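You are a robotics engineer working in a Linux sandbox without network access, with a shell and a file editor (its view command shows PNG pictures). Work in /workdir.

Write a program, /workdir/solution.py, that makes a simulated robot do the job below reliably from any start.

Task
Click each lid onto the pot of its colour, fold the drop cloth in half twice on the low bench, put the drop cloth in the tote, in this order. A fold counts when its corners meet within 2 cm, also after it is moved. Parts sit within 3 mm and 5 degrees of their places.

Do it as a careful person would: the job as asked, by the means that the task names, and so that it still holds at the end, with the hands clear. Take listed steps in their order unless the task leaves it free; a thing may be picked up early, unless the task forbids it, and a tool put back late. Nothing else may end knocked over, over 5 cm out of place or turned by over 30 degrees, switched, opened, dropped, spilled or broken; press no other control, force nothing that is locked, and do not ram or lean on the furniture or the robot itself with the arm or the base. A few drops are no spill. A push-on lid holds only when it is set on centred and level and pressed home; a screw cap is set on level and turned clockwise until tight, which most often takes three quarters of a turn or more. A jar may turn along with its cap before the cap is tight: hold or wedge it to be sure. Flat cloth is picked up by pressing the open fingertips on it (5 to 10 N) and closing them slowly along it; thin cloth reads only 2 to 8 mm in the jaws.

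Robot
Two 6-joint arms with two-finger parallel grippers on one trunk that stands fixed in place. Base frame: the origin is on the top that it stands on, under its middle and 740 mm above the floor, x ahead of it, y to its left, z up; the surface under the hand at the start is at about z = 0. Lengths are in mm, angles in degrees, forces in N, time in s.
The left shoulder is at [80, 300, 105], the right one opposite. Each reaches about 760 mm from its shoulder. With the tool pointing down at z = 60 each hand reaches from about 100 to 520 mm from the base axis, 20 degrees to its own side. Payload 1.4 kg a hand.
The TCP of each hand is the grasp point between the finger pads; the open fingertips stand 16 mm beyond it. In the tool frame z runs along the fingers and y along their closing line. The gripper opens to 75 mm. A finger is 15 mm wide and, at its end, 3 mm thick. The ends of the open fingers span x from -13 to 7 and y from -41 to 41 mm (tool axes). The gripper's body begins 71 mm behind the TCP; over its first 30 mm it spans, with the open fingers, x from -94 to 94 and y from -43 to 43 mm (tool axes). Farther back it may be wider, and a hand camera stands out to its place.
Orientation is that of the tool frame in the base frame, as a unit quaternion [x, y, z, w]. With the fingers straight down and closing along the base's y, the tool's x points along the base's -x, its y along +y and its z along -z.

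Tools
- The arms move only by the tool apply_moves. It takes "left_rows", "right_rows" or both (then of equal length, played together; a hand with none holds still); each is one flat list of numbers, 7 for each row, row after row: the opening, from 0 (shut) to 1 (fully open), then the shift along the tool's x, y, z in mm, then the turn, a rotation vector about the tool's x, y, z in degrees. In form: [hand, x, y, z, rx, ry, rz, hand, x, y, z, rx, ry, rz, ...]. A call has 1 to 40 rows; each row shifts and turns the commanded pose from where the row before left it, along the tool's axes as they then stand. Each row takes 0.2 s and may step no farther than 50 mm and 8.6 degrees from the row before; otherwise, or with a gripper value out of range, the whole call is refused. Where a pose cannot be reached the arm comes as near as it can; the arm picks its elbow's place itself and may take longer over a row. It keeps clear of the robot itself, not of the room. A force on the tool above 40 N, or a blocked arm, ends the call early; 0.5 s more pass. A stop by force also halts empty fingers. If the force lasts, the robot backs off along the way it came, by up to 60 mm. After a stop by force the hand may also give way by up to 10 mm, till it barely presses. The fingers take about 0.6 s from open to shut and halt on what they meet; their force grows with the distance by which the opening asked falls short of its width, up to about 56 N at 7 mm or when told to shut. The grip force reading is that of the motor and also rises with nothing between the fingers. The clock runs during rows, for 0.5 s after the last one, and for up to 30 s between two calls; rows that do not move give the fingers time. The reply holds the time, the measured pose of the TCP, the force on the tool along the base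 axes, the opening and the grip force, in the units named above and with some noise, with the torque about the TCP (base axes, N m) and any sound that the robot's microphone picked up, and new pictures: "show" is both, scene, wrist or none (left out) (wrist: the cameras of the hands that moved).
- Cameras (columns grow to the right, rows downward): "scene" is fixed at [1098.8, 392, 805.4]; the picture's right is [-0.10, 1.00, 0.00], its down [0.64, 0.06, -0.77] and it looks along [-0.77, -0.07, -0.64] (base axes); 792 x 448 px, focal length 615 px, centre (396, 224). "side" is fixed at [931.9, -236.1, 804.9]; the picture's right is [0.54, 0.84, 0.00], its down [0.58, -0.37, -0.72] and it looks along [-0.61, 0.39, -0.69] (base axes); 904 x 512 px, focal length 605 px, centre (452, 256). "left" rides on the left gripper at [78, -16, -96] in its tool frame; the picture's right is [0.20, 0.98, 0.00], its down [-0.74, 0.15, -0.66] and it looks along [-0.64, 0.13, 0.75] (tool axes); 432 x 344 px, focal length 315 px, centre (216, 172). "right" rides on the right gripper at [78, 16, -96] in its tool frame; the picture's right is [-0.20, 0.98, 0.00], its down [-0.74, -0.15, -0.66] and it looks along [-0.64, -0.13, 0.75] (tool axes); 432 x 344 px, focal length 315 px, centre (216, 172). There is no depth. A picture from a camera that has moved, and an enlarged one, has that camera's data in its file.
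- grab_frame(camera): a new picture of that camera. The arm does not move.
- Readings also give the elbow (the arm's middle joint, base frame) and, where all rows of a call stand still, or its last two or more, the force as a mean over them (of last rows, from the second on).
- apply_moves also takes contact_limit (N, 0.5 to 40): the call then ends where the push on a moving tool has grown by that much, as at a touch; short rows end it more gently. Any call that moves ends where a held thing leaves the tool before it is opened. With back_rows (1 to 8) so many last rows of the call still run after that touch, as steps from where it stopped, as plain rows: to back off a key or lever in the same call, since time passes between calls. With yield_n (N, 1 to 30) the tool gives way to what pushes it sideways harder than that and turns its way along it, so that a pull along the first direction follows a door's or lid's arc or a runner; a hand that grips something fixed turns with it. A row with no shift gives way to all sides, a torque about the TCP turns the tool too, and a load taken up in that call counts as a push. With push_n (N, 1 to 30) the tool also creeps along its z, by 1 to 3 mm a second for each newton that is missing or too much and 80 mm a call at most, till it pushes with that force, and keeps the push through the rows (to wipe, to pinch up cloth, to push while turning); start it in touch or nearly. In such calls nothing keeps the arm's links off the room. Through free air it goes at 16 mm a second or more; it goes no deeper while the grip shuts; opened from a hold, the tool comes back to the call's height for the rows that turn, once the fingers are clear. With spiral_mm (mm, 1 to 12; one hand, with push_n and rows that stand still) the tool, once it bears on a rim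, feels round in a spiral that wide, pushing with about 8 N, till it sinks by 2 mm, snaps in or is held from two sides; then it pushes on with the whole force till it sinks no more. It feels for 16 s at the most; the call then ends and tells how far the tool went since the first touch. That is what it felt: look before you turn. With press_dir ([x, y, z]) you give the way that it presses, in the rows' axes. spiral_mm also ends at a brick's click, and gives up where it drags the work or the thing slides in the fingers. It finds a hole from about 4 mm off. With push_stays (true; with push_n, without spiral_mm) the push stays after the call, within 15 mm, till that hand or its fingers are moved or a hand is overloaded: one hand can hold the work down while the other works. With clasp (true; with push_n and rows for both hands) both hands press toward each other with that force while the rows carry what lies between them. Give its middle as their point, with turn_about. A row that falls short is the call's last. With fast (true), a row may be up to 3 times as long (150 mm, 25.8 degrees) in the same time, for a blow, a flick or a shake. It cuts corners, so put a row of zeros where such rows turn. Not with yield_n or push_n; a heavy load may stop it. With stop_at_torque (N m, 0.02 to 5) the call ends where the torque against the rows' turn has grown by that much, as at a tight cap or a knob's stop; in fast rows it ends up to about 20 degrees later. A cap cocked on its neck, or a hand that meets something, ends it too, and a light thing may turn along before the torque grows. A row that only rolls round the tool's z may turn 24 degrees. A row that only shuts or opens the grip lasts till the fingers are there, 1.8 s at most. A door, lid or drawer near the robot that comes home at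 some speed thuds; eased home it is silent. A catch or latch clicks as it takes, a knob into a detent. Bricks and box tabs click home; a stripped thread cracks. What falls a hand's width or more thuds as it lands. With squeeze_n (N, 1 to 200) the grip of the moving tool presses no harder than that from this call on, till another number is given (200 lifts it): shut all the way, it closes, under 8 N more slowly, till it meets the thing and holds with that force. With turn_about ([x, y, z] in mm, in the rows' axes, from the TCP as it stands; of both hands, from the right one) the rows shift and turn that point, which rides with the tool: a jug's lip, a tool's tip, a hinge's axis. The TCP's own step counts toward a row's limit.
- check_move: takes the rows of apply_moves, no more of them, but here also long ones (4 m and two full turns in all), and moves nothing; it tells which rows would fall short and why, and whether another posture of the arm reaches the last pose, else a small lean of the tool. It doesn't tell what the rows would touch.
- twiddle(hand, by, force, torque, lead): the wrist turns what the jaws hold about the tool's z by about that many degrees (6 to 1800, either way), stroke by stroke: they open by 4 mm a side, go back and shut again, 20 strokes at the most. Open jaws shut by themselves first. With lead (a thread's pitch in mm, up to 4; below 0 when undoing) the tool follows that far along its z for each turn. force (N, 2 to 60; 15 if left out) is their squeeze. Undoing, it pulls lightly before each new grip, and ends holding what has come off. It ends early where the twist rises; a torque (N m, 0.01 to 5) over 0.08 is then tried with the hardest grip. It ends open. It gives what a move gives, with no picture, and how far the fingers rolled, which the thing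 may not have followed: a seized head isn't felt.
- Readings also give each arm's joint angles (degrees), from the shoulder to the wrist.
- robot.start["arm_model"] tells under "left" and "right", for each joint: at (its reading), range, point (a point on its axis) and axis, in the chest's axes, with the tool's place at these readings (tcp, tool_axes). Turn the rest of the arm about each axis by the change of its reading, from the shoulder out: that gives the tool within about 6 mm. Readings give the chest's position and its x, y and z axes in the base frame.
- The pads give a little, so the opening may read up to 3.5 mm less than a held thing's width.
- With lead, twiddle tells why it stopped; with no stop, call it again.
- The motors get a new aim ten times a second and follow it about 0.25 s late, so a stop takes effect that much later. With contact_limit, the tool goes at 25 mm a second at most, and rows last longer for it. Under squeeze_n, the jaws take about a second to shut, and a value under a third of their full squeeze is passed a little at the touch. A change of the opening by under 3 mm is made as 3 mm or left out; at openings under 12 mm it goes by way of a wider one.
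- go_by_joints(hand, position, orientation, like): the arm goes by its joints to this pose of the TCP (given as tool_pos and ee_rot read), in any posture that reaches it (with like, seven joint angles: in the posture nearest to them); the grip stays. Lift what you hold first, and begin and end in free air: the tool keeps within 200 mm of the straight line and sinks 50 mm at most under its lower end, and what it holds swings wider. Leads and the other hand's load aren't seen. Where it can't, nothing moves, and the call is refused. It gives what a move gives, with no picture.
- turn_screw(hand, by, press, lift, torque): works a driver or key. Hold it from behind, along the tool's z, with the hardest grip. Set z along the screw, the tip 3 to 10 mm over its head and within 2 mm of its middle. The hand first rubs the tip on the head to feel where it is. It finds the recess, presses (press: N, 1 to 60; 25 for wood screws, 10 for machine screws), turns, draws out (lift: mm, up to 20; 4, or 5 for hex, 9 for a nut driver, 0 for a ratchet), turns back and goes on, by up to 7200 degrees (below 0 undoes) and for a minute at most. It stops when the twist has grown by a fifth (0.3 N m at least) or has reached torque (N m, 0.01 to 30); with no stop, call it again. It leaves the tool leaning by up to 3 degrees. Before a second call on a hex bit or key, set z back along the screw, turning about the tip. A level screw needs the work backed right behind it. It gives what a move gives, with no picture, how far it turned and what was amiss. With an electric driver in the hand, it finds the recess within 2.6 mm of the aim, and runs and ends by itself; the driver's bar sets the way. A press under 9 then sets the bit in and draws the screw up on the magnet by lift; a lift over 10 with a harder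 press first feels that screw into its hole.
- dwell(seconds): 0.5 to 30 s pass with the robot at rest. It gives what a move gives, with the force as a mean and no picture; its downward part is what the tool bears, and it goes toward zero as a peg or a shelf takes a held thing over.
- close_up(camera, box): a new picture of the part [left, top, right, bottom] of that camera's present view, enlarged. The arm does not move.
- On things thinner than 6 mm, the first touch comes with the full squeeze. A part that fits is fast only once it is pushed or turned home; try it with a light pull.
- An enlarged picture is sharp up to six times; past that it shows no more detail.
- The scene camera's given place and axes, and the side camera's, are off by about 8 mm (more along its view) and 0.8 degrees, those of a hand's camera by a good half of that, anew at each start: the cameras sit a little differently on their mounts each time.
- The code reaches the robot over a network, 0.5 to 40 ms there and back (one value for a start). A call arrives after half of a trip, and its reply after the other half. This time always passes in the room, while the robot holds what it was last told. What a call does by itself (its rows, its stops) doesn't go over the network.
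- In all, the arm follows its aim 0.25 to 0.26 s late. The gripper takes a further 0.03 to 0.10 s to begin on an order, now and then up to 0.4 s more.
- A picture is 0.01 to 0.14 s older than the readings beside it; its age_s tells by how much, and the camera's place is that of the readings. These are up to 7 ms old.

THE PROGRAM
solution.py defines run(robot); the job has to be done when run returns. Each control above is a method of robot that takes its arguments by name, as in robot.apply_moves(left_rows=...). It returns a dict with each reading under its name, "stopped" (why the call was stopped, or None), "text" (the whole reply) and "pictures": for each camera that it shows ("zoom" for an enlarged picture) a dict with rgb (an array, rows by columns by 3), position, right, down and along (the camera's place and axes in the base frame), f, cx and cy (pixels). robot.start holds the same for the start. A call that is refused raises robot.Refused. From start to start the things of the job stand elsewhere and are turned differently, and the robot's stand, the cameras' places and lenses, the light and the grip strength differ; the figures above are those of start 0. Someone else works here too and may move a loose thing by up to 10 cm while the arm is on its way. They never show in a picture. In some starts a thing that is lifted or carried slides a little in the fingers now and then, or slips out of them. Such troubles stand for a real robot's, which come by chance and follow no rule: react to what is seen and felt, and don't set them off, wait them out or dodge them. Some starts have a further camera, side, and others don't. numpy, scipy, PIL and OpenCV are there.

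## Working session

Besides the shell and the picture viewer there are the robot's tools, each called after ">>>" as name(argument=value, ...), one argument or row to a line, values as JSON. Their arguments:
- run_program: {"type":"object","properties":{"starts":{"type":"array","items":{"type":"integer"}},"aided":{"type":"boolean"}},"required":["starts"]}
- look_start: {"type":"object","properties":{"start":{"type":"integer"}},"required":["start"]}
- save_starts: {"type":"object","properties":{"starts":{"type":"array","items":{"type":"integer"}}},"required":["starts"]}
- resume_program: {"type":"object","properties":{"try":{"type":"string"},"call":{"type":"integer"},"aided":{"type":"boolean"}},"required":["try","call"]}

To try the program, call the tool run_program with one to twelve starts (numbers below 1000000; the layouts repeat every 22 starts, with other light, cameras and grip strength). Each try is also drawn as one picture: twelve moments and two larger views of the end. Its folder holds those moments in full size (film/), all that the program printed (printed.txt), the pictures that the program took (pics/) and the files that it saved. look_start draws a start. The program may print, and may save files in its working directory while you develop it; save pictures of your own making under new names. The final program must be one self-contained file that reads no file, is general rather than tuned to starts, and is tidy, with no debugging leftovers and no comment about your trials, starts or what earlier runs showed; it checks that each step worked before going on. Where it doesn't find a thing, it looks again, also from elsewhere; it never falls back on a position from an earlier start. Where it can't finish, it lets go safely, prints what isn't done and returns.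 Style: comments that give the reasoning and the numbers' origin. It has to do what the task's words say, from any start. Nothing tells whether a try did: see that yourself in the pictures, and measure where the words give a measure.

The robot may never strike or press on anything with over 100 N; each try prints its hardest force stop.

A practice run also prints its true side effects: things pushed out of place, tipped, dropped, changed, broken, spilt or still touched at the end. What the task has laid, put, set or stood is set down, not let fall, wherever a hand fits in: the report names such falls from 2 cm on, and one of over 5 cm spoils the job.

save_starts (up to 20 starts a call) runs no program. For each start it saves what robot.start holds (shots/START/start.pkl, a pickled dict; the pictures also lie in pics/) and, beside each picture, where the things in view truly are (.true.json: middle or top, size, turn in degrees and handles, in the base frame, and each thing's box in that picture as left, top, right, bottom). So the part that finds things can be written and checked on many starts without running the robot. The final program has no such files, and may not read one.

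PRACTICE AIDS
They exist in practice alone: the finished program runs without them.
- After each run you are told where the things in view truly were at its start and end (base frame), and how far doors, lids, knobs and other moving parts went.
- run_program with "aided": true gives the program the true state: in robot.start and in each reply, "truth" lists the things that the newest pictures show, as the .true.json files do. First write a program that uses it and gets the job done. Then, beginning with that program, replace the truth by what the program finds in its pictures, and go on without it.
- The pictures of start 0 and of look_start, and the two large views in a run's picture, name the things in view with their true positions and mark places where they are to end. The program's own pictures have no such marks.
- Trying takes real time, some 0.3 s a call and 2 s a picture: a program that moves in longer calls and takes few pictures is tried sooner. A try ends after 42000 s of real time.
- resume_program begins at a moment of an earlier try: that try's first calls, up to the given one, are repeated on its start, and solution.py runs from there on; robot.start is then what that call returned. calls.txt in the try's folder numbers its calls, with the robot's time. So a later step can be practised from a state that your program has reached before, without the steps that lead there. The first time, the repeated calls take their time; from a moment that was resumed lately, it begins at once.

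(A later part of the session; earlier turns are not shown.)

View /workdir/view/b.png

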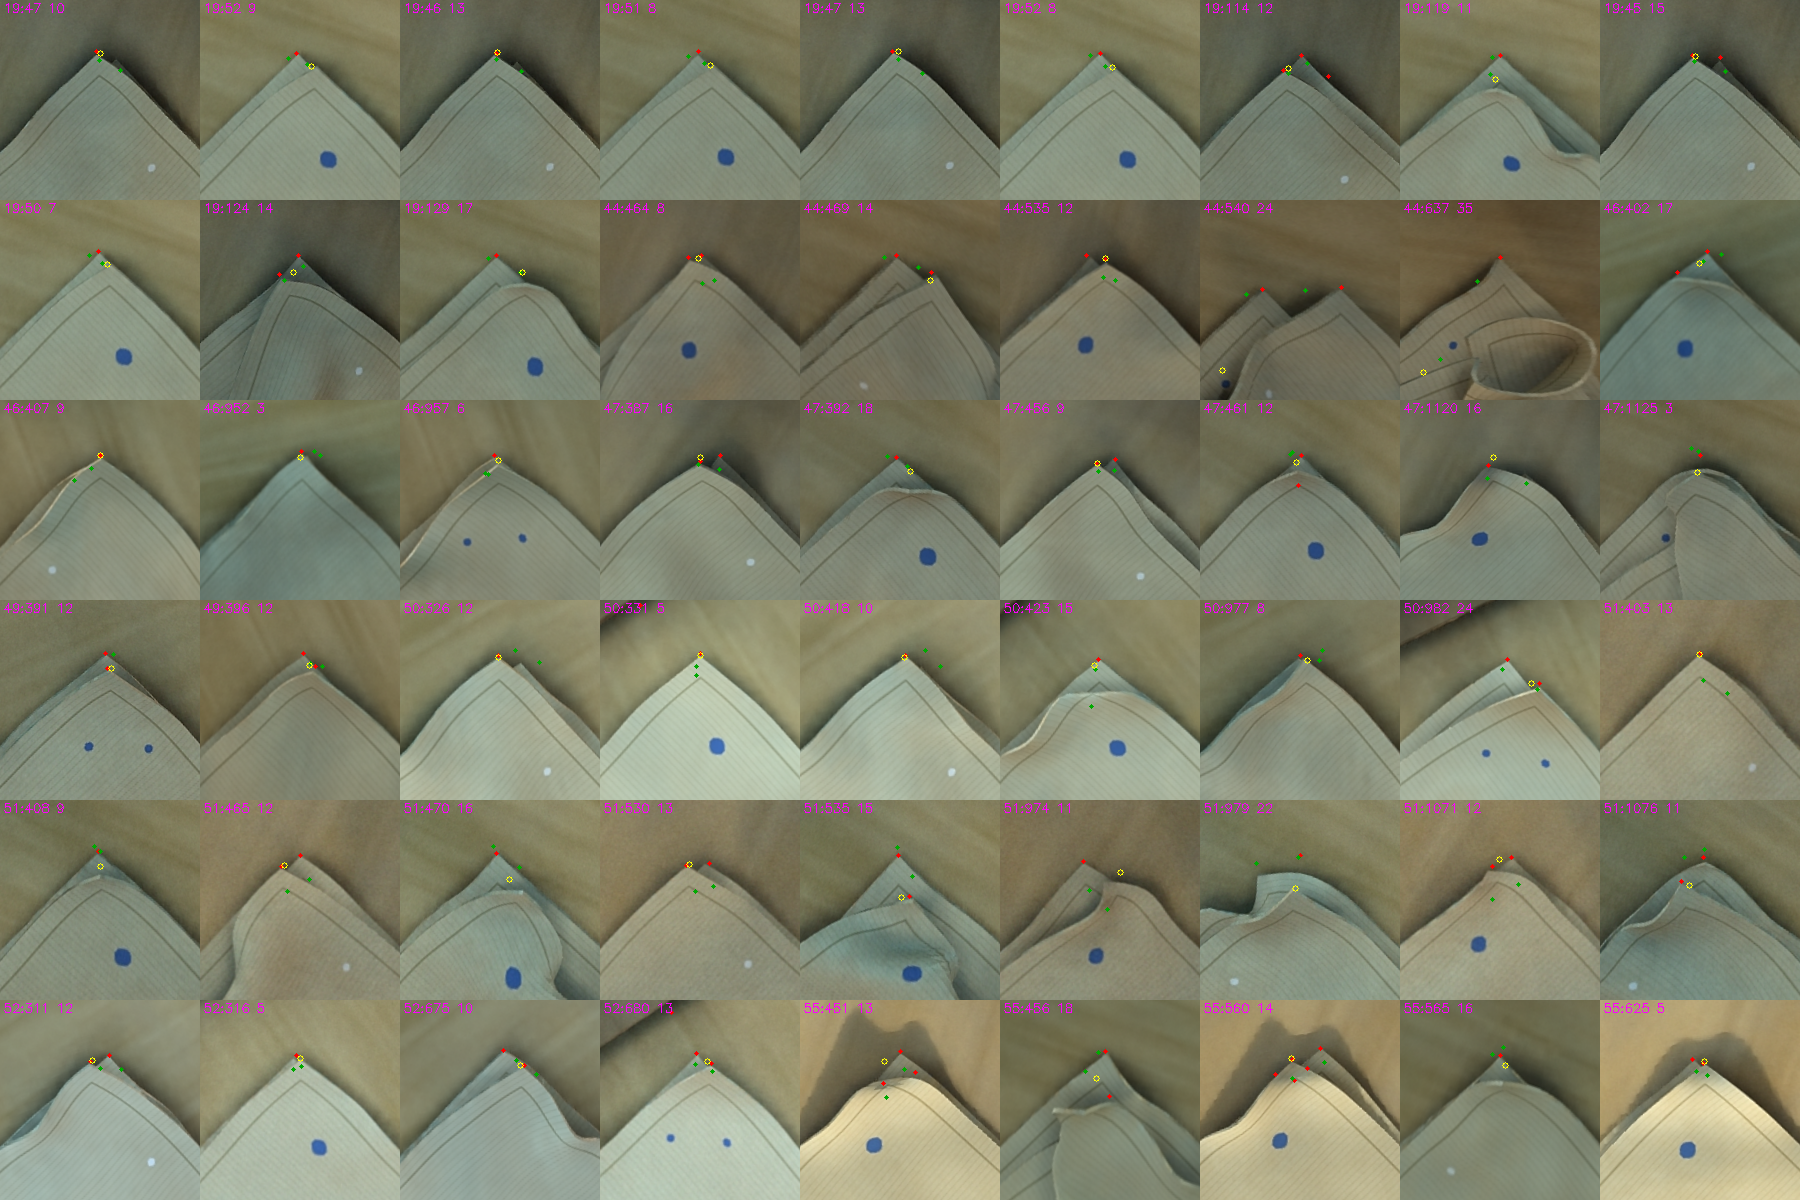

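View /workdir/view/a.png

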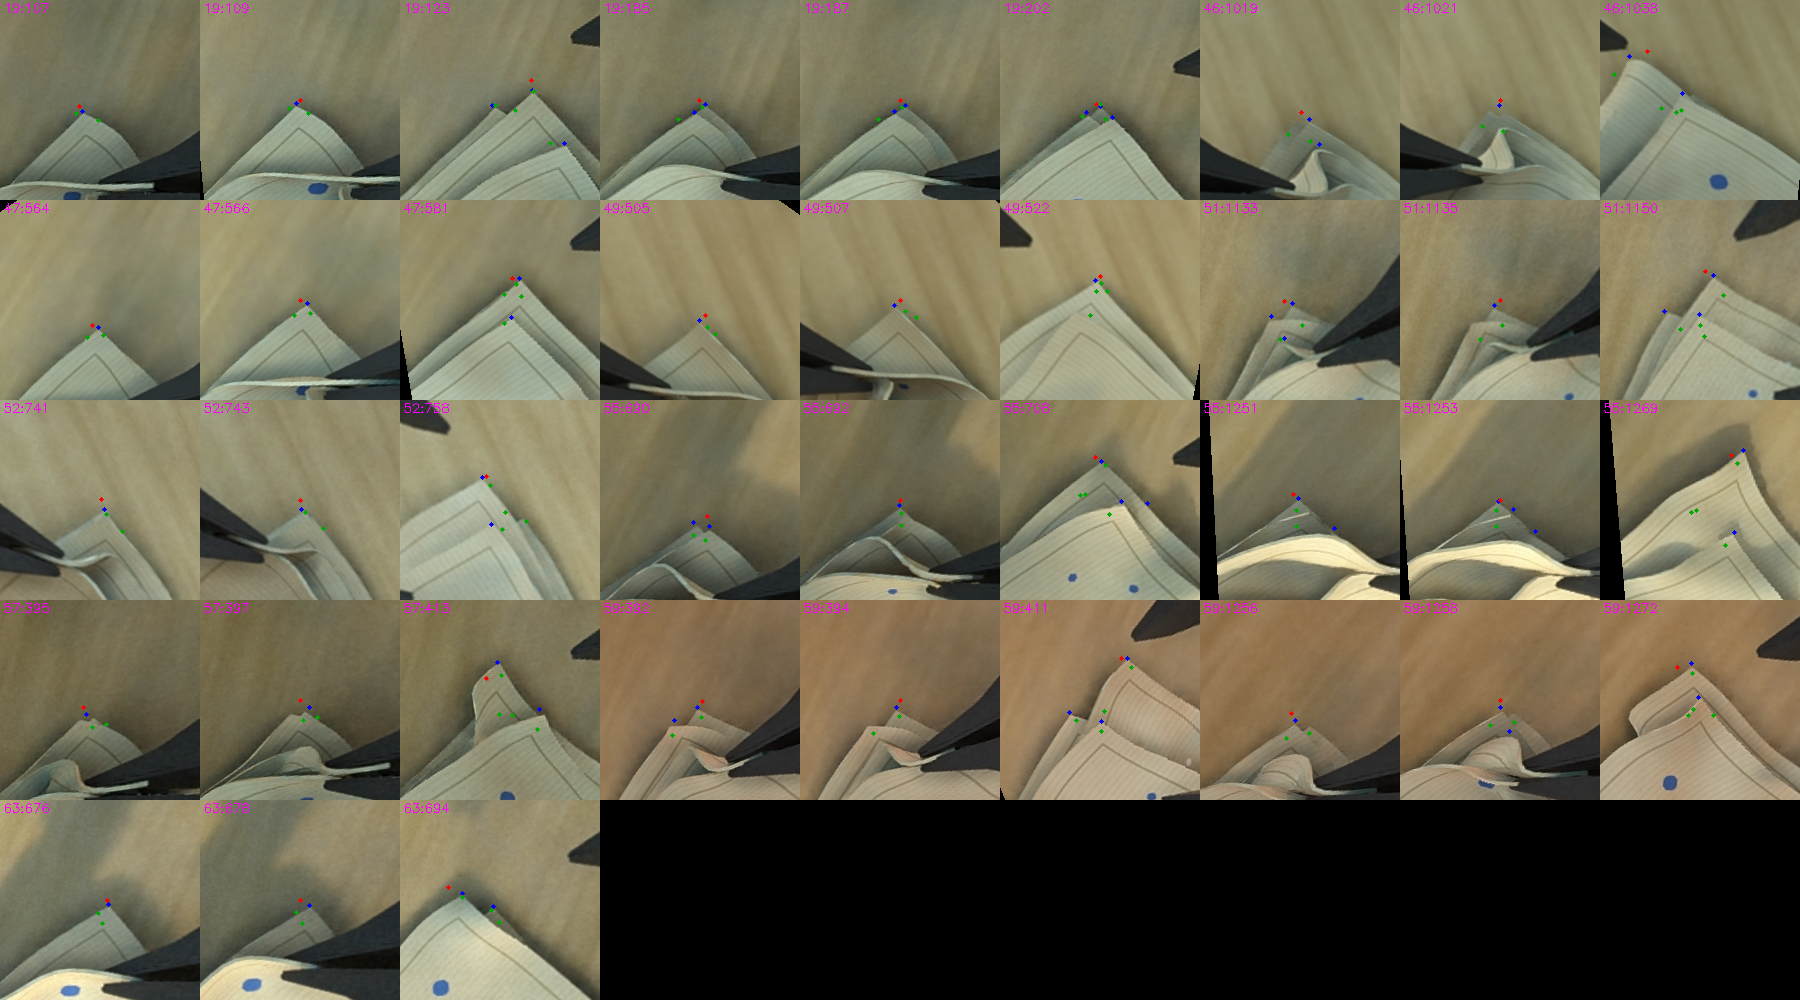

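```bash
cd /workdir; sed -n 296,608p src/h_spread.py | cut -c1-170 | grep -v "^ *note(\|^ *see("
```

```text
        """The arms, first the one with no hold or the older one."""
        return sorted(self.arms, key=lambda arm: arm.hold.time if arm.hold else -1)

    def regroup(self, last):
        """After a setback the newer hold is kept for the next attempt, but not for many."""
        for arm in self.arms:
            if arm.opening < 0.4:
                arm.hold = None
        for arm in (arm for arm in self.by_age() if arm.hold):
            arm.hold.setbacks += 1
            if last or self.other(arm).hold or arm.hold.setbacks > 1 + arm.hold.neat:
                self.put_down(arm)

    # -- the cloth as it lies ---------------------------------------------------

    def find_cloth(self):
        """The places on the bench that the cloth covers."""
        field = square_round(self.middle, 300, 60, 0)
        self.among([Layer(100)], lambda: self.park(field[self.room(field) > 0]))
        shots = self.fixed_shots(box_corners(self.middle + 30 * UP, [300, 400, 30]))
        places = cloth_places([self.chart(shot, self.middle, 440, 3) for shot in shots])
        centre = places.mean(0) if len(places) > 200 else self.middle
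        radial = heading(centre - self.near.base)
        self.set_jaws({self.near: JAW})
        shots += [self.look_at(self.near, centre, radial + off * DEG, [Layer(100)], 460)
                  for off in (-60, 60)]
        return cloth_places([self.chart(shot, centre, 340, 2.5) for shot in shots if shot])

    def ends_for(self, arm, places):
        """The ends of this patch of cloth that the hand can take, the best first, with their
        costs. A thin end that sticks out is likely a single layer close to a corner."""
        centre, options = places.mean(0), []
        for way in RING[::2]:
            end = outermost(places, way)
            place = end.place + 20 * along(end.inward)
            # Behind the heap an end may be only its top; the end last held has led nowhere.
            cost = ((norm(places - end.place) < 70).sum() / 40 - norm(end.place - centre) / 20
                    + 3 * way @ unit(centre - arm.base) + shortfall(self.room(place), 40, 15)
                    + shortfall(norm(end.place - arm.dropped), 130, 0) / 3
                    + self.strain_at_bench(arm, place, end.inward, opening=60, **ANY_SCOOP)[0][0] / 4)
            options.append((cost, end))
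        ends = []
        for cost, end in sorted(options, key=lambda option: option[0]):
            if cost < np.inf and all(norm(end.place - other.place) > 110 for _, other in ends):
                ends.append((cost, end))
        return ends

    def take_any_end(self):
        """A hand takes a flat corner, or else some end; the near hand if it can."""
        places = self.find_cloth()
        if len(places) < 400:
            return self.take_out()
        for arm in sorted(self.arms, key=lambda arm: norm(arm.base - places.mean(0)) - 60 * (arm is self.near)):
            ends = [end for _, end in self.ends_for(arm, places)]
            if ends:
                self.among([Layer(100)], lambda: self.park(places[::200], [self.other(arm)]))
            if self.take_corner(arm, [end.place for end in ends[:4]]):
                return
            for end in ends[:3]:
                with suppress(Trouble):
                    return self.take_end(arm, self.look_for_end(arm, end, 40) or end)
        self.take_out()

    def take_out(self):
        """Lifts the cloth out of the tote, by the middle of what shows there."""
        arm, middle = self.stower, at_height(self.tote.place, 0)
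        yaw, pinch = heading(middle - arm.base), Pinch(0, 60, 0, shift=LAYER * UP)
        self.stowed = True
        try:
            self.set_jaws({arm: JAW})
            shot = self.look_at(arm, middle, yaw, self.drapes(70), 380) or self.hand_shot(arm)
            chart = self.chart(shot, middle, 190, 3)
            depth = cv2.distanceTransform((chart.cloth > 0.5).astype(np.uint8), cv2.DIST_L2, 3)
            if depth.max() * chart.step < 15:
                raise Trouble("no end of the cloth is to be had")
            spot = Corner(chart.places.reshape(-1, 3)[depth.argmax()], yaw)
            if not self.close_on(arm, spot, pinch, self.approach(arm, spot, pinch, **ANY_SCOOP)[0]):
                raise Trouble("the fingers missed the cloth")
        finally:
            self.stowed = False
        # Straight up and then a little toward the arm, the cloth does not draw the tote along.
        self.carry({arm: [at_height(arm.tip, 300), at_height(arm.tip - 40 * along(yaw), 500)]})

    def find_end(self, chart, near, inward, reach):
        """The cloth's end that points against this heading: a flat corner, or just its tip."""
        places = cloth_places([chart])
        places = places[norm(places - near) < reach + 35]
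        if len(places) * chart.step ** 2 < 300:
            return None
        tip = outermost(places, -along(inward))
        flat = [c for c in chart.corners(tip.place, 100, inward, 96 * DEG) if c.flat]
        return min(flat, key=lambda corner: norm(corner.place - tip.place), default=tip)

    def look_for_end(self, arm, expected, reach):
        """Follows the cloth's end with the camera, till it is in the middle of the view."""
        self.set_jaws({arm: JAW})
        end, place = None, expected.place
        for _ in range(3):
            shot = self.look_at(arm, place, expected.inward, self.drapes(60), 300)
            end = shot and self.find_end(self.chart(shot, place, 190), place, expected.inward, reach)
            if not end or norm(end.place - place) < 50 or norm(end.place - expected.place) > 150:
                break
            place = end.place
        return end

    # -- the tail: the lowest point of hanging cloth is at or near a corner -----

    def plan_tail(self, holder, taker, length):
        def lying(f):
            return sum(shortfall(self.room(f(ahead)), 80, least) for ahead, least
                       in ((-60, 10), (0, 45), (150, -20))) / 10

        def holding(f):
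            return (self.strain_aloft(holder, f(-70, 0, length + 20))
                    + self.strain_aloft(holder, f(240, 0, length - 190))
                    + np.abs(wrap(f.yaw - heading(f(0) - taker.base))) / (15 * DEG)
                    + shortfall(-norm(f(0) - at_height(taker.base, 0)), -480, -580) / 10)

        def taking(f):
            return sum(self.strain_at_bench(taker, f(ahead), f.yaw)[0] for ahead in (-30, 60)) / 2

        return cheapest(self.frames(np.arange(-90, 91, 15)), lying, holding, taking)

    def take_tail(self, holder):
        """Hangs the cloth from one hand and drags its tail onto the bench for the other. Gives
        about how much cloth is between them."""
        taker = self.other(holder)
        length = DIAGONAL - 40 if holder.hold.neat else 480 if holder.opening < 3.3 else 380
        for _ in range(3):
            frame = self.plan_tail(holder, taker, length)
            self.among(self.drapes(100), lambda: self.park(frame(0)[None], [taker]))
            self.carry({holder: [holder.tip + 50 * UP, frame(-70, 0, min(length + 100, 570))]}, speed=220)
            self.shake(np.cross(UP, unit(at_height(holder.tip - holder.base, 0))))
            self.carry({holder: [frame(-70, 0, length + 20)]}, rest=8)
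            self.carry({holder: [frame(90, 0, length - 75), frame(240, 0, length - 190)]}, speed=130)
            end = self.look_for_end(taker, Corner(frame(0), frame.yaw), 150)
            # A tail that has not touched the bench shows beyond the hand, or not at all.
            ahead = (end.place - frame(0)) @ along(frame.yaw) if end else 170
            length = np.clip(length - min(ahead, 170), 280, DIAGONAL)
            if ahead < 110:
                with suppress(Trouble):
                    self.take_end(taker, end)
                    return length
        raise Trouble("the cloth's tail is not to be had")

    # -- two hands ------------------------------------------------------------

    def stretch(self, least):
        """Takes the hands apart in the air till the cloth holds them back, and shakes it out.
        Gives their distance."""
        far, near = self.far, self.near
        # Between the arms, and ahead enough for both to be at ease.
        frame = Frames(np.array([380, near.side * (250 - least) / 3, ALOFT]), 0.0, near.side)
        goals = {far: frame(0), near: frame(0, least)}
        wishes = {arm: tool_axes(heading(goal - arm.base)) for arm, goal in goals.items()}
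        # If the far hand has taken its corner from under the near arm, one goes aside first.
        for leader in (None, near, far):
            ways = {arm: [arm.tip + 60 * UP * (arm.tip[2] < 400)
                          + (goal - arm.tip) * ([0.6, 0.6, 0.12] if arm is leader else 0.12), goal]
                    for arm, goal in goals.items()}
            if self.gap_between(far, *self.paths_for(ways, wishes).values()).min() > 5:
                break
        self.carry(ways, wishes, speed=200, rest=1)
        self.shake(along(0.0))
        span = norm(near.tip - far.tip)
        while span < DIAGONAL:
            self.carry({near: [near.tip + frame(0, 24) - frame(0)]}, speed=90, rest=1)
            gain, span = norm(near.tip - far.tip) - span, norm(near.tip - far.tip)
            if gain < 13:
                break
        self.carry({near: [near.tip + frame(0, -50) - frame(0)]})
        self.shake(along(0.0))
        return span

    def shake(self, way):
        """Swings the cloth to and fro near its own pace of about once a second. That throws
        off a flap that hangs over the held edge."""
        beats, aims = np.array([1, 0, -1, 0] * 3 + [0] * 4), {}
        for arm in (arm for arm in self.arms if arm.hold):
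            strokes = {0: np.zeros(6)}
            for beat in (1, -1):
                q = arm.q
                for reach in np.arange(1, 6) * 22:
                    farther = posture(arm, arm.tip + beat * reach * way, arm.pose[1], q)
                    if np.abs(farther - arm.q).max() > 28 * DEG or not self.is_free(arm, farther)[0]:
                        break
                    q = farther
                strokes[beat] = q - arm.q
            aims[arm] = [arm.aim + strokes[beat] for beat in beats]
        self.send(aims, fast=True)
        if any(arm.opening < 0.4 for arm in aims):
            raise Trouble("the cloth has slipped out")

    def plan_flap(self, taker, holds, inward):
        """The origin is where the corner comes to lie; inward is its bisector in the frame."""
        def lying(f):
            clear = sum(shortfall(self.room(f(*at)), wanted, least) for at, wanted, least in (
                ((-90, 0), 40, 5), ((0, 0), 90, 45), ((80, -70), 40, -10), ((80, 70), 40, -10)))
            # Where it hangs at first, the cloth has to keep off the trunk and the arms' feet.
            line = np.linspace(*(across for across, _ in holds.values()), 3)
            return (clear + sum(shortfall(f(FLAP_WAY[0][0], at)[:, 0], 190, 110)
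                                + shortfall(self.from_front(f(200, at)), 50, -np.inf) / 4 for at in line)) / 8

        def holding(f):
            return sum(self.strain_aloft(arm, f(ahead, across, max(up + rise, 50)))
                       for arm, (across, up) in holds.items() for ahead, rise in FLAP_WAY
                       ) + shortfall(-norm(f(0) - at_height(taker.base, 0)), -460, -580) / 12

        def taking(f):
            return sum(self.strain_at_bench(taker, f(*at), f.yaw + f.side * inward + np.pi / 2, 15, True, 41)[0]
                       for at in ((-30, 0), (45, 40), (45, -40))) / 3

        return cheapest(self.frames(np.arange(-40, 41, 10)), lying, holding, taking)

    def way_to_rest(self, arm, frame, across):
        """Lays the hand's end of the cloth down beyond the flap, if need be on pots or tote."""
        ahead, share, up = grid(np.arange(120, 301, 20), [1, 0.85, 0.7, 0.55], [50, 105, 140])
        places = frame(ahead, share * across, up)
        cost = (self.strain_aloft(arm, places) + up / 30 + 10 * (1 - share)
                + np.abs(ahead - 110 - 0.5 * arm.tip[2]) / 25
                + shortfall(self.from_front(places), 60, -np.inf) / 8
                + np.where(up < 100, shortfall(self.room(places), 60, 30) / 8, 0))
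        place = places[cost.argmin()]
        high = max(place[2], min(arm.tip[2], 105))
        stops = [at_height(place, high), place]
        return [at_height(arm.tip, high), *stops] if arm.tip[2] < high - 20 else stops

    def regrip(self, taker, holds, inward, wanted):
        """Drags a hanging corner onto the bench, where it lies flat; one hand lets go and takes
        it. holds: how far across and up from that corner each hand is. Tells whether the corner
        that it has got is the wanted one."""
        frame = self.plan_flap(taker, holds, inward)
        (back, high), (ahead, low) = FLAP_WAY
        above = np.clip(ALOFT - max(up for _, up in holds.values()), high, high + 50)
        self.carry({arm: [frame(back, across, up + above)] for arm, (across, up) in holds.items()},
                   speed=200, rest=2, ease=GENTLY)
        self.carry({arm: [frame(back + 1, across, up + high), frame(ahead, across, max(up + low, 50))]
                    for arm, (across, up) in holds.items()}, speed=170)
        self.carry({arm: self.way_to_rest(arm, frame, across) for arm, (across, _) in holds.items()
                    if arm is taker or arm.tip[2] > 230})
        self.let_go([taker])
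        way = 1 if taker is self.near else -1
        places = [frame(-25), frame(80, -70 * way), frame(0, 110 * way), frame(-90, -50 * way),
                  frame(60, 210 * way)]
        corner = self.take_corner(taker, places, lambda corner: wanted(corner, frame))
        if not corner:
            raise Trouble("no corner of the cloth lies flat")
        return wanted(corner, frame)

    def take_flap(self, taker, span):
        """The hands hold about a diagonal. One changes to the corner that a short edge joins to
        the other's. Raising the taker lifts the other corners off the bench, and brings the far
        hand nearer."""
        keeper, way = self.other(taker), 1 if taker is self.near else -1
        angle = np.arccos(np.clip(SHORT / (span + 30), SHORT / DIAGONAL, 0.77))
        tilt, length = (8 if taker is self.near else 20) * DEG, SHORT - 25  # a round ridge
        holds = {keeper: length * np.array([-way * np.cos(angle - tilt), np.sin(angle - tilt)])}
        holds[taker] = holds[keeper] + (span - 25) * np.array([way * np.cos(tilt), np.sin(tilt)])
        self.regrip(taker, holds, way * (angle - tilt - 45 * DEG), lambda corner, _: (
            norm(corner.place - taker.dropped) > 110 and norm(corner.place - keeper.tip) < SHORT + 25))

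    def take_lower_corner(self, taker, span):
        """The hands hold a short edge. A fit one changes to the corner at the end of its long
        edge. Laid down, that one shows its other face, so the new hold is fit as well."""
        way = 1 if taker is self.far else -1
        holds = {taker: (0, LONG - 11), self.other(taker): (way * max(span - 15, 230), LONG - 11)}
        meant = self.regrip(taker, holds, way * 45 * DEG,
                            lambda corner, frame: norm(corner.place - frame(20)) < 130)
        taker.hold.fit = meant

    def leave_hanging(self, arm):
        """Lowers this hand's end of the cloth toward where it will hang from the other, and lets go."""
        keeper = self.other(arm)
        way = arm.tip - keeper.tip
        self.carry({arm: [keeper.tip + 0.7 * way - min(0.7 * norm(way), 250) * UP]})
        self.let_go([arm])

    def take_short_edge(self):
        """From the cloth as it lies or is held to its hanging untwisted by a short edge. The hands
        change corners in turn; their span tells each time what they have got."""
        if not any(arm.hold for arm in self.arms):
            self.take_any_end()
        flapped = False
        for _ in range(12):
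            older, newer = self.by_age()
            if older.hold:
                least = np.clip(norm(older.tip - newer.tip) - 50, 250, 420)
            else:
                least = np.clip(self.take_tail(newer) - 130, 230, 450)
                older, newer = newer, older
            span = self.stretch(least)
            short = span < SHORT + 50
            if flapped:
                newer.hold.fit = short
                older.hold.fit &= span > SHORT - 25  # else it has some cloth folded in
            fit = [arm for arm in self.arms if short and arm.hold.fit]
            flapped = span > 400 and not flapped
            if len(fit) == 2:
                return
            if fit:
                self.take_lower_corner(fit[0], span)
            elif flapped:
                self.take_flap(older, span)
            else:
                self.leave_hanging(older)
        raise Trouble("the cloth does not open out")
```

```bash
cd /workdir; cat > /tmp/e4.py <<'E'
from sub import *
between('g_chart.py','''        top = self.tips.mean(0) if''','''    @property
    def rest(self)''','''        top = self.tips.mean(0) if self.top is None else self.top
        jut = ((top - self.tips) @ self.edges.T).max(1)
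        covered = top + np.clip(0.6 * (self.under[0] - top) @ self.edges.T, 0, 12) @ self.edges
        return np.array([self.tips[jut.argmax()] if jut.max() > 2.5 else covered, top])

    def cover(self, ways):
        """Notes the ways to covered corners; they cannot lie outside the outline."""
        self.under = np.maximum(ways @ self.edges.T, (self.tips @ self.edges.T).min(0, initial=0)) @ self.edges

''')
sub('g_chart.py','''        return np.vstack([self.under, self.tips[norm(self.tips - self.top) > 5]])
''','''        others = self.tips if self.top is None else self.tips[norm(self.tips - self.top) > 5]
        return np.vstack([self.under, others])
''')
sub('g_chart.py',"norm(places[:, None] - places).max()\n","norm(places[:, None] - places).max(initial=0)\n")

sub('h_spread.py',"Pinch(11.5, 41, 16 + 3 * layers,","Pinch(11.5, 41, (19, 32)[layers - 1],")
sub('h_spread.py',"side * 90 * DEG, 2 * layers * DEG, shift, 28 * (layers - 1))","side * 90 * DEG, 2 * layers * DEG,\n                 shift, 28 * (layers - 1))")
between('h_spread.py','def skim(','def hitch(','''def skim(side, shift):
    """A nip of a stack from above, down to the corner that lies so far from its apex. The outer
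    fingertip floats, 1.5 mm lower at each try, till it meets that corner. The inner one pins the stack."""
    return Pinch(6.5, 33, 22, 1, side * 90 * DEG, -1.5 * DEG, shift + 2 * UP, 22,
                 ((0, 0), (2.5, 1), (5, 3), (7.5, 5), (10, 2)))


''')
between('h_spread.py','''        finally:
            self.stowed = False
''','''    def find_end(''','''        finally:
            self.stowed = False
        self.hoist(arm)

    def hoist(self, arm):
        """Straight up and then a little toward the arm, the cloth does not draw the tote along."""
        self.stowed = False
        nearer = arm.tip - 40 * unit(at_height(arm.tip - arm.base, 0))
        self.carry({arm: [at_height(arm.tip, 300), at_height(nearer, 500)]})

''')

f='i_fold.py'
between(f,'# The corners have to meet within 20 mm.','PATIENCE =','''# How far in and across the hands aim off the lower corners, to make up for how cloth drops. The first
# fold's far corner is also kept 8 mm back, since the second fold rolls it out by about twice that.
AIM_NEAR, AIM_FAR, AIM_AGAIN = (-1, 5), (7, -4), (0, -5.5)
CREEP = (0, 2.5)  # half of what the upper layers slide on their way into the tote
# The corners have to meet within 20 mm. For the top one the stack's height takes some of that.
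SPREAD_ALLOWED, GAP_ALLOWED = 18.0, 16.0
TWO_LAYERS = 1.85  # they hardly ever read less in the jaws, though a single one may read more
''')
sub(f,'''    def frame_of(self, corners):''','''    def beside(self, corner, offset):
        """The way so far in and across from a corner; mirrored if the near arm is the right one."""
        return turn(2, corner.inward) @ [offset[0], offset[1] * self.near.side, 0]

    def frame_of(self, corners):''')
sub(f,'''        for _ in range(4):
            tool, chart = self.approach(arm, corner, pinch, **options)''','''        for again in range(4):
            tool, chart = self.approach(arm, corner, pinch, **options)''')
sub(f,'''                chart.anchor(seen, corner.top)
                return seen, tool
''','''                chart.anchor(seen)
                return seen, tool
            if not seen and again and 0 < self.from_tote(corner.place) < 80:
                return corner, tool  # from close by, the tote's wall hides it
''')
between(f,'    def take_stack(','    def find_lower_corners(','''    def take_stack(self, arm, corner, pinch, whole=False, **options):
        """Pinches a stack's corner; if told to, checks that no layer is left. Gives the corner as seen."""
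        ease = 0.0
        for tilt, deeper in pinch.tries:
            variant = pinch.altered(tilt - ease, deeper)
            corner, tool = self.approach_stack(arm, corner, variant, **options)
            if not self.close_on(arm, corner, variant, tool):
                ease += 2.5 * whole  # the inner fingertip may have floated
                continue
            tip = arm.tip
            if not whole or arm.opening > TWO_LAYERS and not self.leaves_layer(arm, corner):
                return corner
            self.carry({arm: [at_height(tip, 18), at_height(tip, 7)]}, speed=50, rest=1)
            self.let_go([arm], 45)
            self.pat({arm: corner})
            ease -= 0.5
        raise Trouble("a corner of the cloth is not to be had")

    def take_top(self, arm, stack, lowest=None):
        """Skims a stack's top layer, or all down to that corner. Gives the stack as seen."""
        shift = next(way for way in (lowest, stack.top, 13 * along(stack.inward)) if way is not None)
        return self.take_stack(arm, stack, skim(self.near.side, shift), spread=15, both_ways=True)

''')
between(f,'    def lower_onto(','''        self.carry({arm: [tip] for arm, tip in tips(16)''','''    def lower_onto(self, lower, layers, shifts, drawn=False):
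        """Brings the held corners down so far beside these. If the held cloth may have drawn the
        lower one along, its corners are sought anew. Gives them."""
        def tips(up):
            return {arm: c.place + shifts[arm] + turn(2, c.inward) @ arm.hold.inset + (up + layers) * UP + self.floor
                    for arm, c in lower.items()}

''')
between(f,'''        chart = self.chart(self.hand_shot(arm), lower.place, 100, 0.6,''','''    def fold_once(self)''','''        chart = self.chart(self.hand_shot(arm), lower.place, 100, 0.6, LAYER)
        seen = chart.stack(lower, 40) or Corner(lower.place, lower.inward)
        see(self, 'over %s' % ((seen.place - lower.place) @ turn(2, lower.inward)), arm, lower, False)
        stack = self.measure_stack(arm, seen, layers)
        stack.cover(lower.place + lower.under - seen.place - chart.shift_of_tips(seen, stack.tips))
        note('gap', arm.name, stack.gap, 'spread', spread_of(stack.rest), 'known', ((stack.known - (0 if stack.top is None else stack.top)) @ turn(2, stack.inward))[:, :2].round().astype(int).tolist())
        return stack

    def begin_anew(self, why, arm=None, stack=None):
        """Gives up an attempt that has gone badly, if there is time for another. Hung by the top
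        corner of a stack, the cloth opens out soonest."""
        if self.reply["clock"] < PATIENCE - ATTEMPT:
            if stack:
                self.take_top(arm, stack)
                arm.hold.neat = True
                if self.stowed:
                    self.hoist(arm)
            raise Trouble(why)

''')
sub(f,"gets no new attempt\n","gets no new attempt\nATTEMPT = 1300.0  # s that one may take\n")
between(f,'''        """A corner unfolds a little differently''','''        save(self, 'once\'''','''        """Lays the held corners on these, and checks that they meet."""
        far, near = self.far, self.near
        shifts = {far: self.beside(lower[far], AIM_FAR), near: self.beside(lower[near], AIM_NEAR)}
        lower = self.lower_onto(lower, 2, shifts, drawn=True)
        self.let_go(self.arms, 45)
        self.pat({arm: Corner(corner.place + shifts[arm] / 2, corner.inward) for arm, corner in lower.items()})
        stacks = {arm: self.look_over(arm, lower[arm], 2) for arm in self.arms}
        see(self, 'patted')
        self.among(self.drapes(50), lambda: self.park(stacks[far].place[None], [far]))
        note('pairs', [spread_of(stacks[arm].pair) for arm in (near, far)])
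        if spread_of(stacks[near].pair) > SPREAD_ALLOWED or spread_of(stacks[far].pair) > SPREAD_ALLOWED + 6:
            self.begin_anew("the first fold's corners do not meet", near, stacks[near])
''')
sub(f,"stack.pair.mean(0) - 2 * along(stack.inward))","stack.pair.mean(0) - 2.5 * along(stack.inward))")
sub(f,'''        lower[self.near].under = stacks[self.near].pair
        stack = self.end_fold(lower)''','''        stack = self.end_fold(lower, stacks[self.near].pair)''')
sub(f,'''    def end_fold(self, lower):
        """Lays the held side on this one. Gives the stack of the open corners."""''','''    def end_fold(self, lower, pair):
        """Lays the held side on this one, which has that pair of open corners. Gives their stack."""''')
between(f,'''        corner = self.chart_below(near, lower[near], 80, 8)''','''        self.lift_off([near])
''','''        # From a little farther in, the held corners do not hide the lower ones.
        self.carry({near: [lower[near].place + 46 * along(lower[near].inward) + 21 * UP]}, speed=50, rest=1)
        chart = self.chart_below(near, lower[near], 80, 20)
        corner = chart.stack(lower[near], 20) or lower[near]
        corner.under = pair + chart.shift_of_tips(corner, pair) - self.beside(corner, CREEP)
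        self.lower_onto({near: corner}, 5, {near: corner.under.mean(0) + self.beside(corner, AIM_AGAIN)})
''')
sub(f,"        self.pat({near: corner})\n","        self.pat({near: Corner(corner.place + corner.under.mean(0), corner.inward)})\n")
between(f,'    def look_under(','    def lift_off(','''    def look_under(self, arm, stack, back):
        """Folds the held top of a stack so far back. Gives the rest, with all its corners as covered ones."""
        inward, apex = along(stack.inward), stack.place + self.floor
        self.carry({arm: [arm.tip + back * (0.2 * inward + 0.3 * UP), apex + back * (inward + 0.55 * UP)]},
                   speed=80, rest=1)
        shot = self.enlarge(self.hand_shot(arm), box_corners(apex + 25 * inward, [60, 60, 5]))
        chart = self.chart(shot, apex, 110, 0.5, LAYER)
        chart.hide(arm.tip - 18 * inward, inward)
        rest = chart.stack(stack, 30) or Corner(stack.place, stack.inward)
        rest.top, rest.tips = chart.top_corner(rest), chart.tips(rest)
        # With a layer gone, each edge of the outline has stayed or moved inward.
        rest.cover(stack.under[:2] - np.maximum((rest.place - stack.place) @ rest.edges.T, 0) @ rest.edges)
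        rest.under = rest.known
        note('rest spread', spread_of(rest.under), 'known', (rest.under @ turn(2, rest.inward))[:, :2].round().astype(int).tolist())
        see(self, 'under %s' % (None if rest.top is None else rest.top @ turn(2, rest.inward)), arm, rest, False)
        return rest

    def lay_top_again(self, arm, stack, lowest=None):
        """Lifts the top of a stack and lays it on the middle of the other corners. Gives the stack."""
        seen = self.take_top(arm, stack, lowest)
        # A layer that only rides on the held one would flop over if it were lifted high.
        rest = self.look_under(arm, seen, 90 if lowest is None else 58)
        shift = middle_of(rest.under) - 3 * (lowest is not None) * along(rest.inward)
        self.lower_onto({arm: rest}, 4, {arm: shift})
        self.let_go([arm], 45)
        self.pat({arm: Corner(rest.place + shift, rest.inward)})
        return self.look_over(arm, rest, 4)

    def match_stack(self, arm, stack):
        """Moves the upper ones of the four open corners till all meet. Gives the stack, and whether they do."""
        # On the bench, and while moves are left, some room is kept for the errors still to come.
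        for spare in (0, 0) if self.stowed else (1.5, 1.5, 1, 0):
            loose = spread_of(stack.rest) > SPREAD_ALLOWED - spare
            if not loose and stack.gap < GAP_ALLOWED - spare:
                break
            # An outermost corner that is far from the two lowest is the third layer's.
            outermost = stack.tips[(stack.tips @ along(stack.inward)).argmin()]
            third = loose and not self.stowed and norm(stack.under[:2] - outermost).min() > 7
            note('match', 'loose', loose, 'third', third, 'gap', stack.gap)
            if not third and (stack.gap < GAP_ALLOWED - spare or spread_of(stack.rest) > SPREAD_ALLOWED + 8):
                break
            try:
                stack = self.lay_top_again(arm, stack, outermost if third else None)
            except Trouble:
                if arm.hold:
                    raise
                break
            see(self, 'squared')
        meet = spread_of(stack.rest) < SPREAD_ALLOWED and stack.gap < GAP_ALLOWED
        if not meet:
            self.begin_anew("the cloth's corners do not meet", arm, stack)
        return stack, meet

''')
sub('j_stow.py',"note('tote gap', stack.gap, 'spread', stack.spread)","note('tote gap', stack.gap, 'spread', spread_of(stack.rest), (stack.known @ turn(2, stack.inward))[:, :2].round().astype(int).tolist())")
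sub('j_stow.py',"self.match_stack(arm, stack, stack.spread)[1]","self.match_stack(arm, stack)[1]")
E
PYTHONPATH=. python3 /tmp/e4.py; cat dev/mock2.py | cut -c1-200; cat exp/m_twist.py | cut -c1-200
```

```text
"""mock.py RUN..: runs the cloth part of src on an ideal robot with made-up sight, to catch slips of the pen"""
import sys,os,pickle,traceback
from pl import *
from lib import *
import lib
V=os.environ.get('V')
lib.note=(lambda *a:print(*a)) if V else (lambda *a: print(*a) if a[0] in('TROUBLE',) else None)
lib.traceback=traceback
exec(open('/workdir/src/z_run.py').read(),lib.__dict__)
class Fake:
    class Refused(Exception): pass
    def __init__(s,m):
        s.r=dict(m.reply,text='',stopped=None);s.m=m;s.span=[350,590,470,590,330,590,330];s.truth=None
    def pic(s,name):
        if name in s.m.wide:
            w=s.m.wide[name];p,a=w.told
        else:
            arm=getattr(s.m,name);w=s.m.mounts[arm];R=Rotation.from_quat(s.r[name+'_ee_rot']).as_matrix()
            p=s.r[name+'_tool_pos']+R@w.mount[0];a=w.mount[1]@R.T
        return dict(rgb=w.rgb,f=w.f,cx=w.centre[0],cy=w.centre[1],position=p,right=a[0],down=a[1],along=a[2])
    def apply_moves(s,show=None,**k):
        r=s.r=dict(s.r,pictures={})
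        for h in('left','right'):
            if h+'_rows' in k:
                rows=np.reshape(k[h+'_rows'],(-1,7));assert np.isfinite(rows).all() and len(rows)<=40
                p=np.array(r[h+'_tool_pos']);R=Rotation.from_quat(r[h+'_ee_rot']).as_matrix()
                for row in rows: p=p+R@row[1:4];R=R@from_rotvec(row[4:]*DEG)
                r[h+'_tool_pos']=p;r[h+'_ee_rot']=Rotation.from_matrix(R).as_quat();r[h+'_opening']=max(rows[-1,0]*75,2.6);r[h+'_force']=np.zeros(3)
                if show: r['pictures'][h]=s.pic(h)
        r['clock']+=.2*len(rows)+.5
        return r
    def grab_frame(s,camera): return dict(s.r,pictures={camera:s.pic(camera)})
    def close_up(s,camera,box): return dict(s.r,pictures={'zoom':s.pic(camera)})
    def go_by_joints(s,**k): return s.r
Arm.friction=lambda s,q:np.zeros(np.shape(q))+1e-9
lib.BACKLASH=1e-9
def good(p,way):
    c=Corner(p,way);c.hems=np.ones(2)*.03;c.straight=1;return c
def stack(s,e,reach):
    _stack(s,e,reach);c=good(e.place,e.inward);c.top,c.tips,c.under,c.height=e.top,e.tips,e.under,e.height;return c
def corners(s,near,reach,inward,spread): _corners(s,near,20,inward,0);return [good(near,inward)]
_stack,_corners=Chart.stack,Chart.corners
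Chart.stack,Chart.corners=stack,corners
lib.cloth_places=lambda ch:square_round(ch[0].places.mean((0,1)),70,3,1.)
_fit=lib.fit_edge
lib.fit_edge=lambda ch,f,w:f
def wrap_(cls,name,result):
    old=getattr(cls,name)
    def new(s,*a,**k): return result(s,old(s,*a,**k),*a)
    setattr(cls,name,new)
wrap_(Chart,'tips',lambda *a:np.zeros((2,3)));wrap_(Stower,'leaves_layer',lambda s,r,arm,c:c.top is not None);wrap_(Stower,'cloth_on_rim',lambda *a:0)
wrap_(Stower,'stretch',lambda s,*a:s.robot.span.pop(0) if s.robot.span else 330)
Stower.find_tote=lambda s,a:True
if os.path.exists('/workdir/dev/mock_more.py'): exec(open('/workdir/dev/mock_more.py').read())
for run in sys.argv[1:]:
    m=state(run,lib.Stower,'twice');m.robot=Fake(m);lower=m.lower if hasattr(m,'lower') else m.extra['lower']
    for a in m.arms: a.aim=a.reading.copy();a.lead[:]=0;a.wound=np.zeros(6);a.push=np.zeros(3)
    t=time.time();print(run,m.stow(lower),'cpu %.0f'%(time.time()-t),flush=True)
_ms=Folder.match_stack
def ms(s,arm,stack,spread=np.inf):
    return _ms(s,arm,stack)
Folder.match_stack=ms
def main2(robot):
    m=setup(robot);f=m.plan_fold();f.origin=f(15)
    lower=m.double_over(f,WIDTH,m.strain_of_both_folds)
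    print(m.stow(m.fold_again(m.match_corners(lower))))
```

```bash
cd /workdir; sed -n 1,53p dev/devtools.py | cut -c1-200; cat dev/mock_more.py 2>/dev/null; tail -8 dev/mock.py | cut -c1-200; sed -i "s/wrap_(Stower,'leaves_layer',lambda s,r,arm,c:c.top is not None)/wrap_(Stower,'leaves_layer',lambda *a:False)/" dev/mock.py dev/mock2.py; sed -n '/^545/,/^552/p' runs/116_start57/notes.txt | grep -v carry | cut -c1-200; cd dev; python3 ks2.py "57:(54[6-9]|55[0-2]) .*H|57:545 stowed" 4 116_start57
```

```text
import pickle, time, traceback, sys, os
np.set_printoptions(precision=1, suppress=True, linewidth=170)
_take = Mover.take
def take(self, reply):
    _take(self, reply)
    extra = [l for l in reply['text'].split('\n') if not any(l.startswith(a) for a in ('clock', 'stops so far', 'left_', 'right_', 'chest', 'left joints', 'right joints', 'pics/', 'picture', 'Picture'
    if (extra or reply['stopped']) and not os.environ.get('QUIET'): note('   !', reply['clock'], reply['stopped'], [e[:150] for e in extra])
Mover.take = take
def slim(r):
    return dict(r, pictures={c: dict(p, rgb=int(p['rgb'].sum(dtype=np.int64))) for c, p in r.get('pictures', {}).items()})
class Recorder:
    def __init__(s, robot):
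        s._r = robot; s.start = robot.start; s.Refused = robot.Refused; s.n = 0
        s._f = open('replies.pkl', 'wb'); pickle.dump(('start', {}, slim(robot.start)), s._f); s.truth = robot.start.get('truth')
    def __getattr__(s, name):
        def call(**k):
            r = getattr(s._r, name)(**k); s.n += 1; CALLS[0] = s.n
            pickle.dump((name, k, slim(r)), s._f); s._f.flush()
            if r.get('truth'): s.truth = r['truth']
            return r
        return call
def run(robot):
    main(robot if type(robot).__name__ == 'Replay' else Recorder(robot))
LOG = []
def note(*a):
    line = ' '.join('%.2f' % x if isinstance(x, float) else str(x) for x in a)
    if os.environ.get('QUIET'): return
    if os.path.basename(os.getcwd()) == 'dev': print(line)
    else: open('notes.txt', 'a').write('%d: %s\n' % (CALLS[0], line))
CALLS = [0]
class _P(pickle.Pickler):
    def persistent_id(s, o):
        if isinstance(o, type) and globals().get(o.__name__) is o and o.__module__ == _P.__module__: return o.__name__
        if isinstance(o, Recorder): return 'robot'
def save(m, name='state', **more):
    m.__dict__.update(more)
    for s in [*m.wide.values(), *m.mounts.values()]: s.__dict__.pop('scores', None); s.__dict__.pop('tints', None)
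    _P(open(name + '.pkl', 'wb')).dump(dict(m.__dict__, sightings=[])); print('saved', name, 'after own call', CALLS[0])
def load(robot, run, kind, name='state'):
    import glob
    class U(pickle.Unpickler):
        def persistent_load(s, n): return robot if n == 'robot' else globals()[n]
    d = U(open(glob.glob('/workdir/runs/%s*/%s.pkl' % (run, name))[0], 'rb')).load()
    m = kind.__new__(kind); m.__dict__.update(d)
    for u in m.cameras.values(): u.expected = u.value.copy(); u.give = u.give * 0.05
    return m
def cloth(m, text=''):
    t = [t for t in m.robot.truth if t['name'] == 'drop cloth']
    if not t: print(text, 'cloth not in view'); return None
    c = np.array(t[0]['own_corners']); print(text, 't=%.0f' % m.reply['clock'], c.astype(int).tolist(), 'sides', norm(c - np.roll(c, -1, 0)), 'open', t[0]['lies_open'], 'top', t[0]['top_z']); return c
def peek(m, text='', box=None):
    n = 'side' if 'side' in m.wide else 'scene'
    m.robot.grab_frame(camera=n); return cloth(m, text)
import itertools
_tops=itertools.chain([20],itertools.repeat(3))
_tc=Chart.top_corner
def tc(s,o): _tc(s,o);return next(_tops)*along(o.inward)
Chart.top_corner=tc
def fp(s,e): _fp(s,e);return e
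_fp=Stower.find_packet;Stower.find_packet=fp
if os.path.exists('/workdir/dev/mock_more.py'): exec(open('/workdir/dev/mock_more.py').read())
for run in sys.argv[1:]:
    m=state(run,lib.Stower,'lids');m.robot=Fake(m)
    for a in m.arms: a.aim=a.reading.copy();a.lead[:]=0;a.wound=np.zeros(6);a.push=np.zeros(3)
    lib.PATIENCE=m.reply['clock']+300
    t=time.time();print(run,lib.put_cloth_away(m),'clock %.0f cpu %.0f'%(m.reply['clock'],time.time()-t),flush=True)
    for a in m.arms: a.hold=Hold(a,Corner(a.tip,0),SCOOP,1);a.opening=2
    m.regroup(True)
545: ## stowed t=895 [[574, 640, 5], [575, 635, 27], [581, 625, 9], [577, 644, 6]] sides [22 21 19  5] []
545:   ## L2 L3 L4 [[-4, 4, 1], [16, 5, 4], [5, 0, 22]] MAX 23 top 43.00 tip [  -9. -350.  174.] outline [[16, 5, 4], [-160, 7, 17], [-158, -229, 24], [0, -233, 4]]
548: stack 0.00 Corner([512.6 541.8] in 133 angle 90 straight 0.00 hems [0. 0.]) expected [552.9 582.1   1. ]
550: stack 0.28 Corner([593.7 660.1] in 148 angle 90 straight 0.00 hems [0.6 2.8]) expected [552.9 582.1   1. ]
552: stack 0.03 Corner([512.5 622.5] in 132 angle 90 straight 0.00 hems [0.8 0. ]) expected [552.9 582.1   1. ]
5
```

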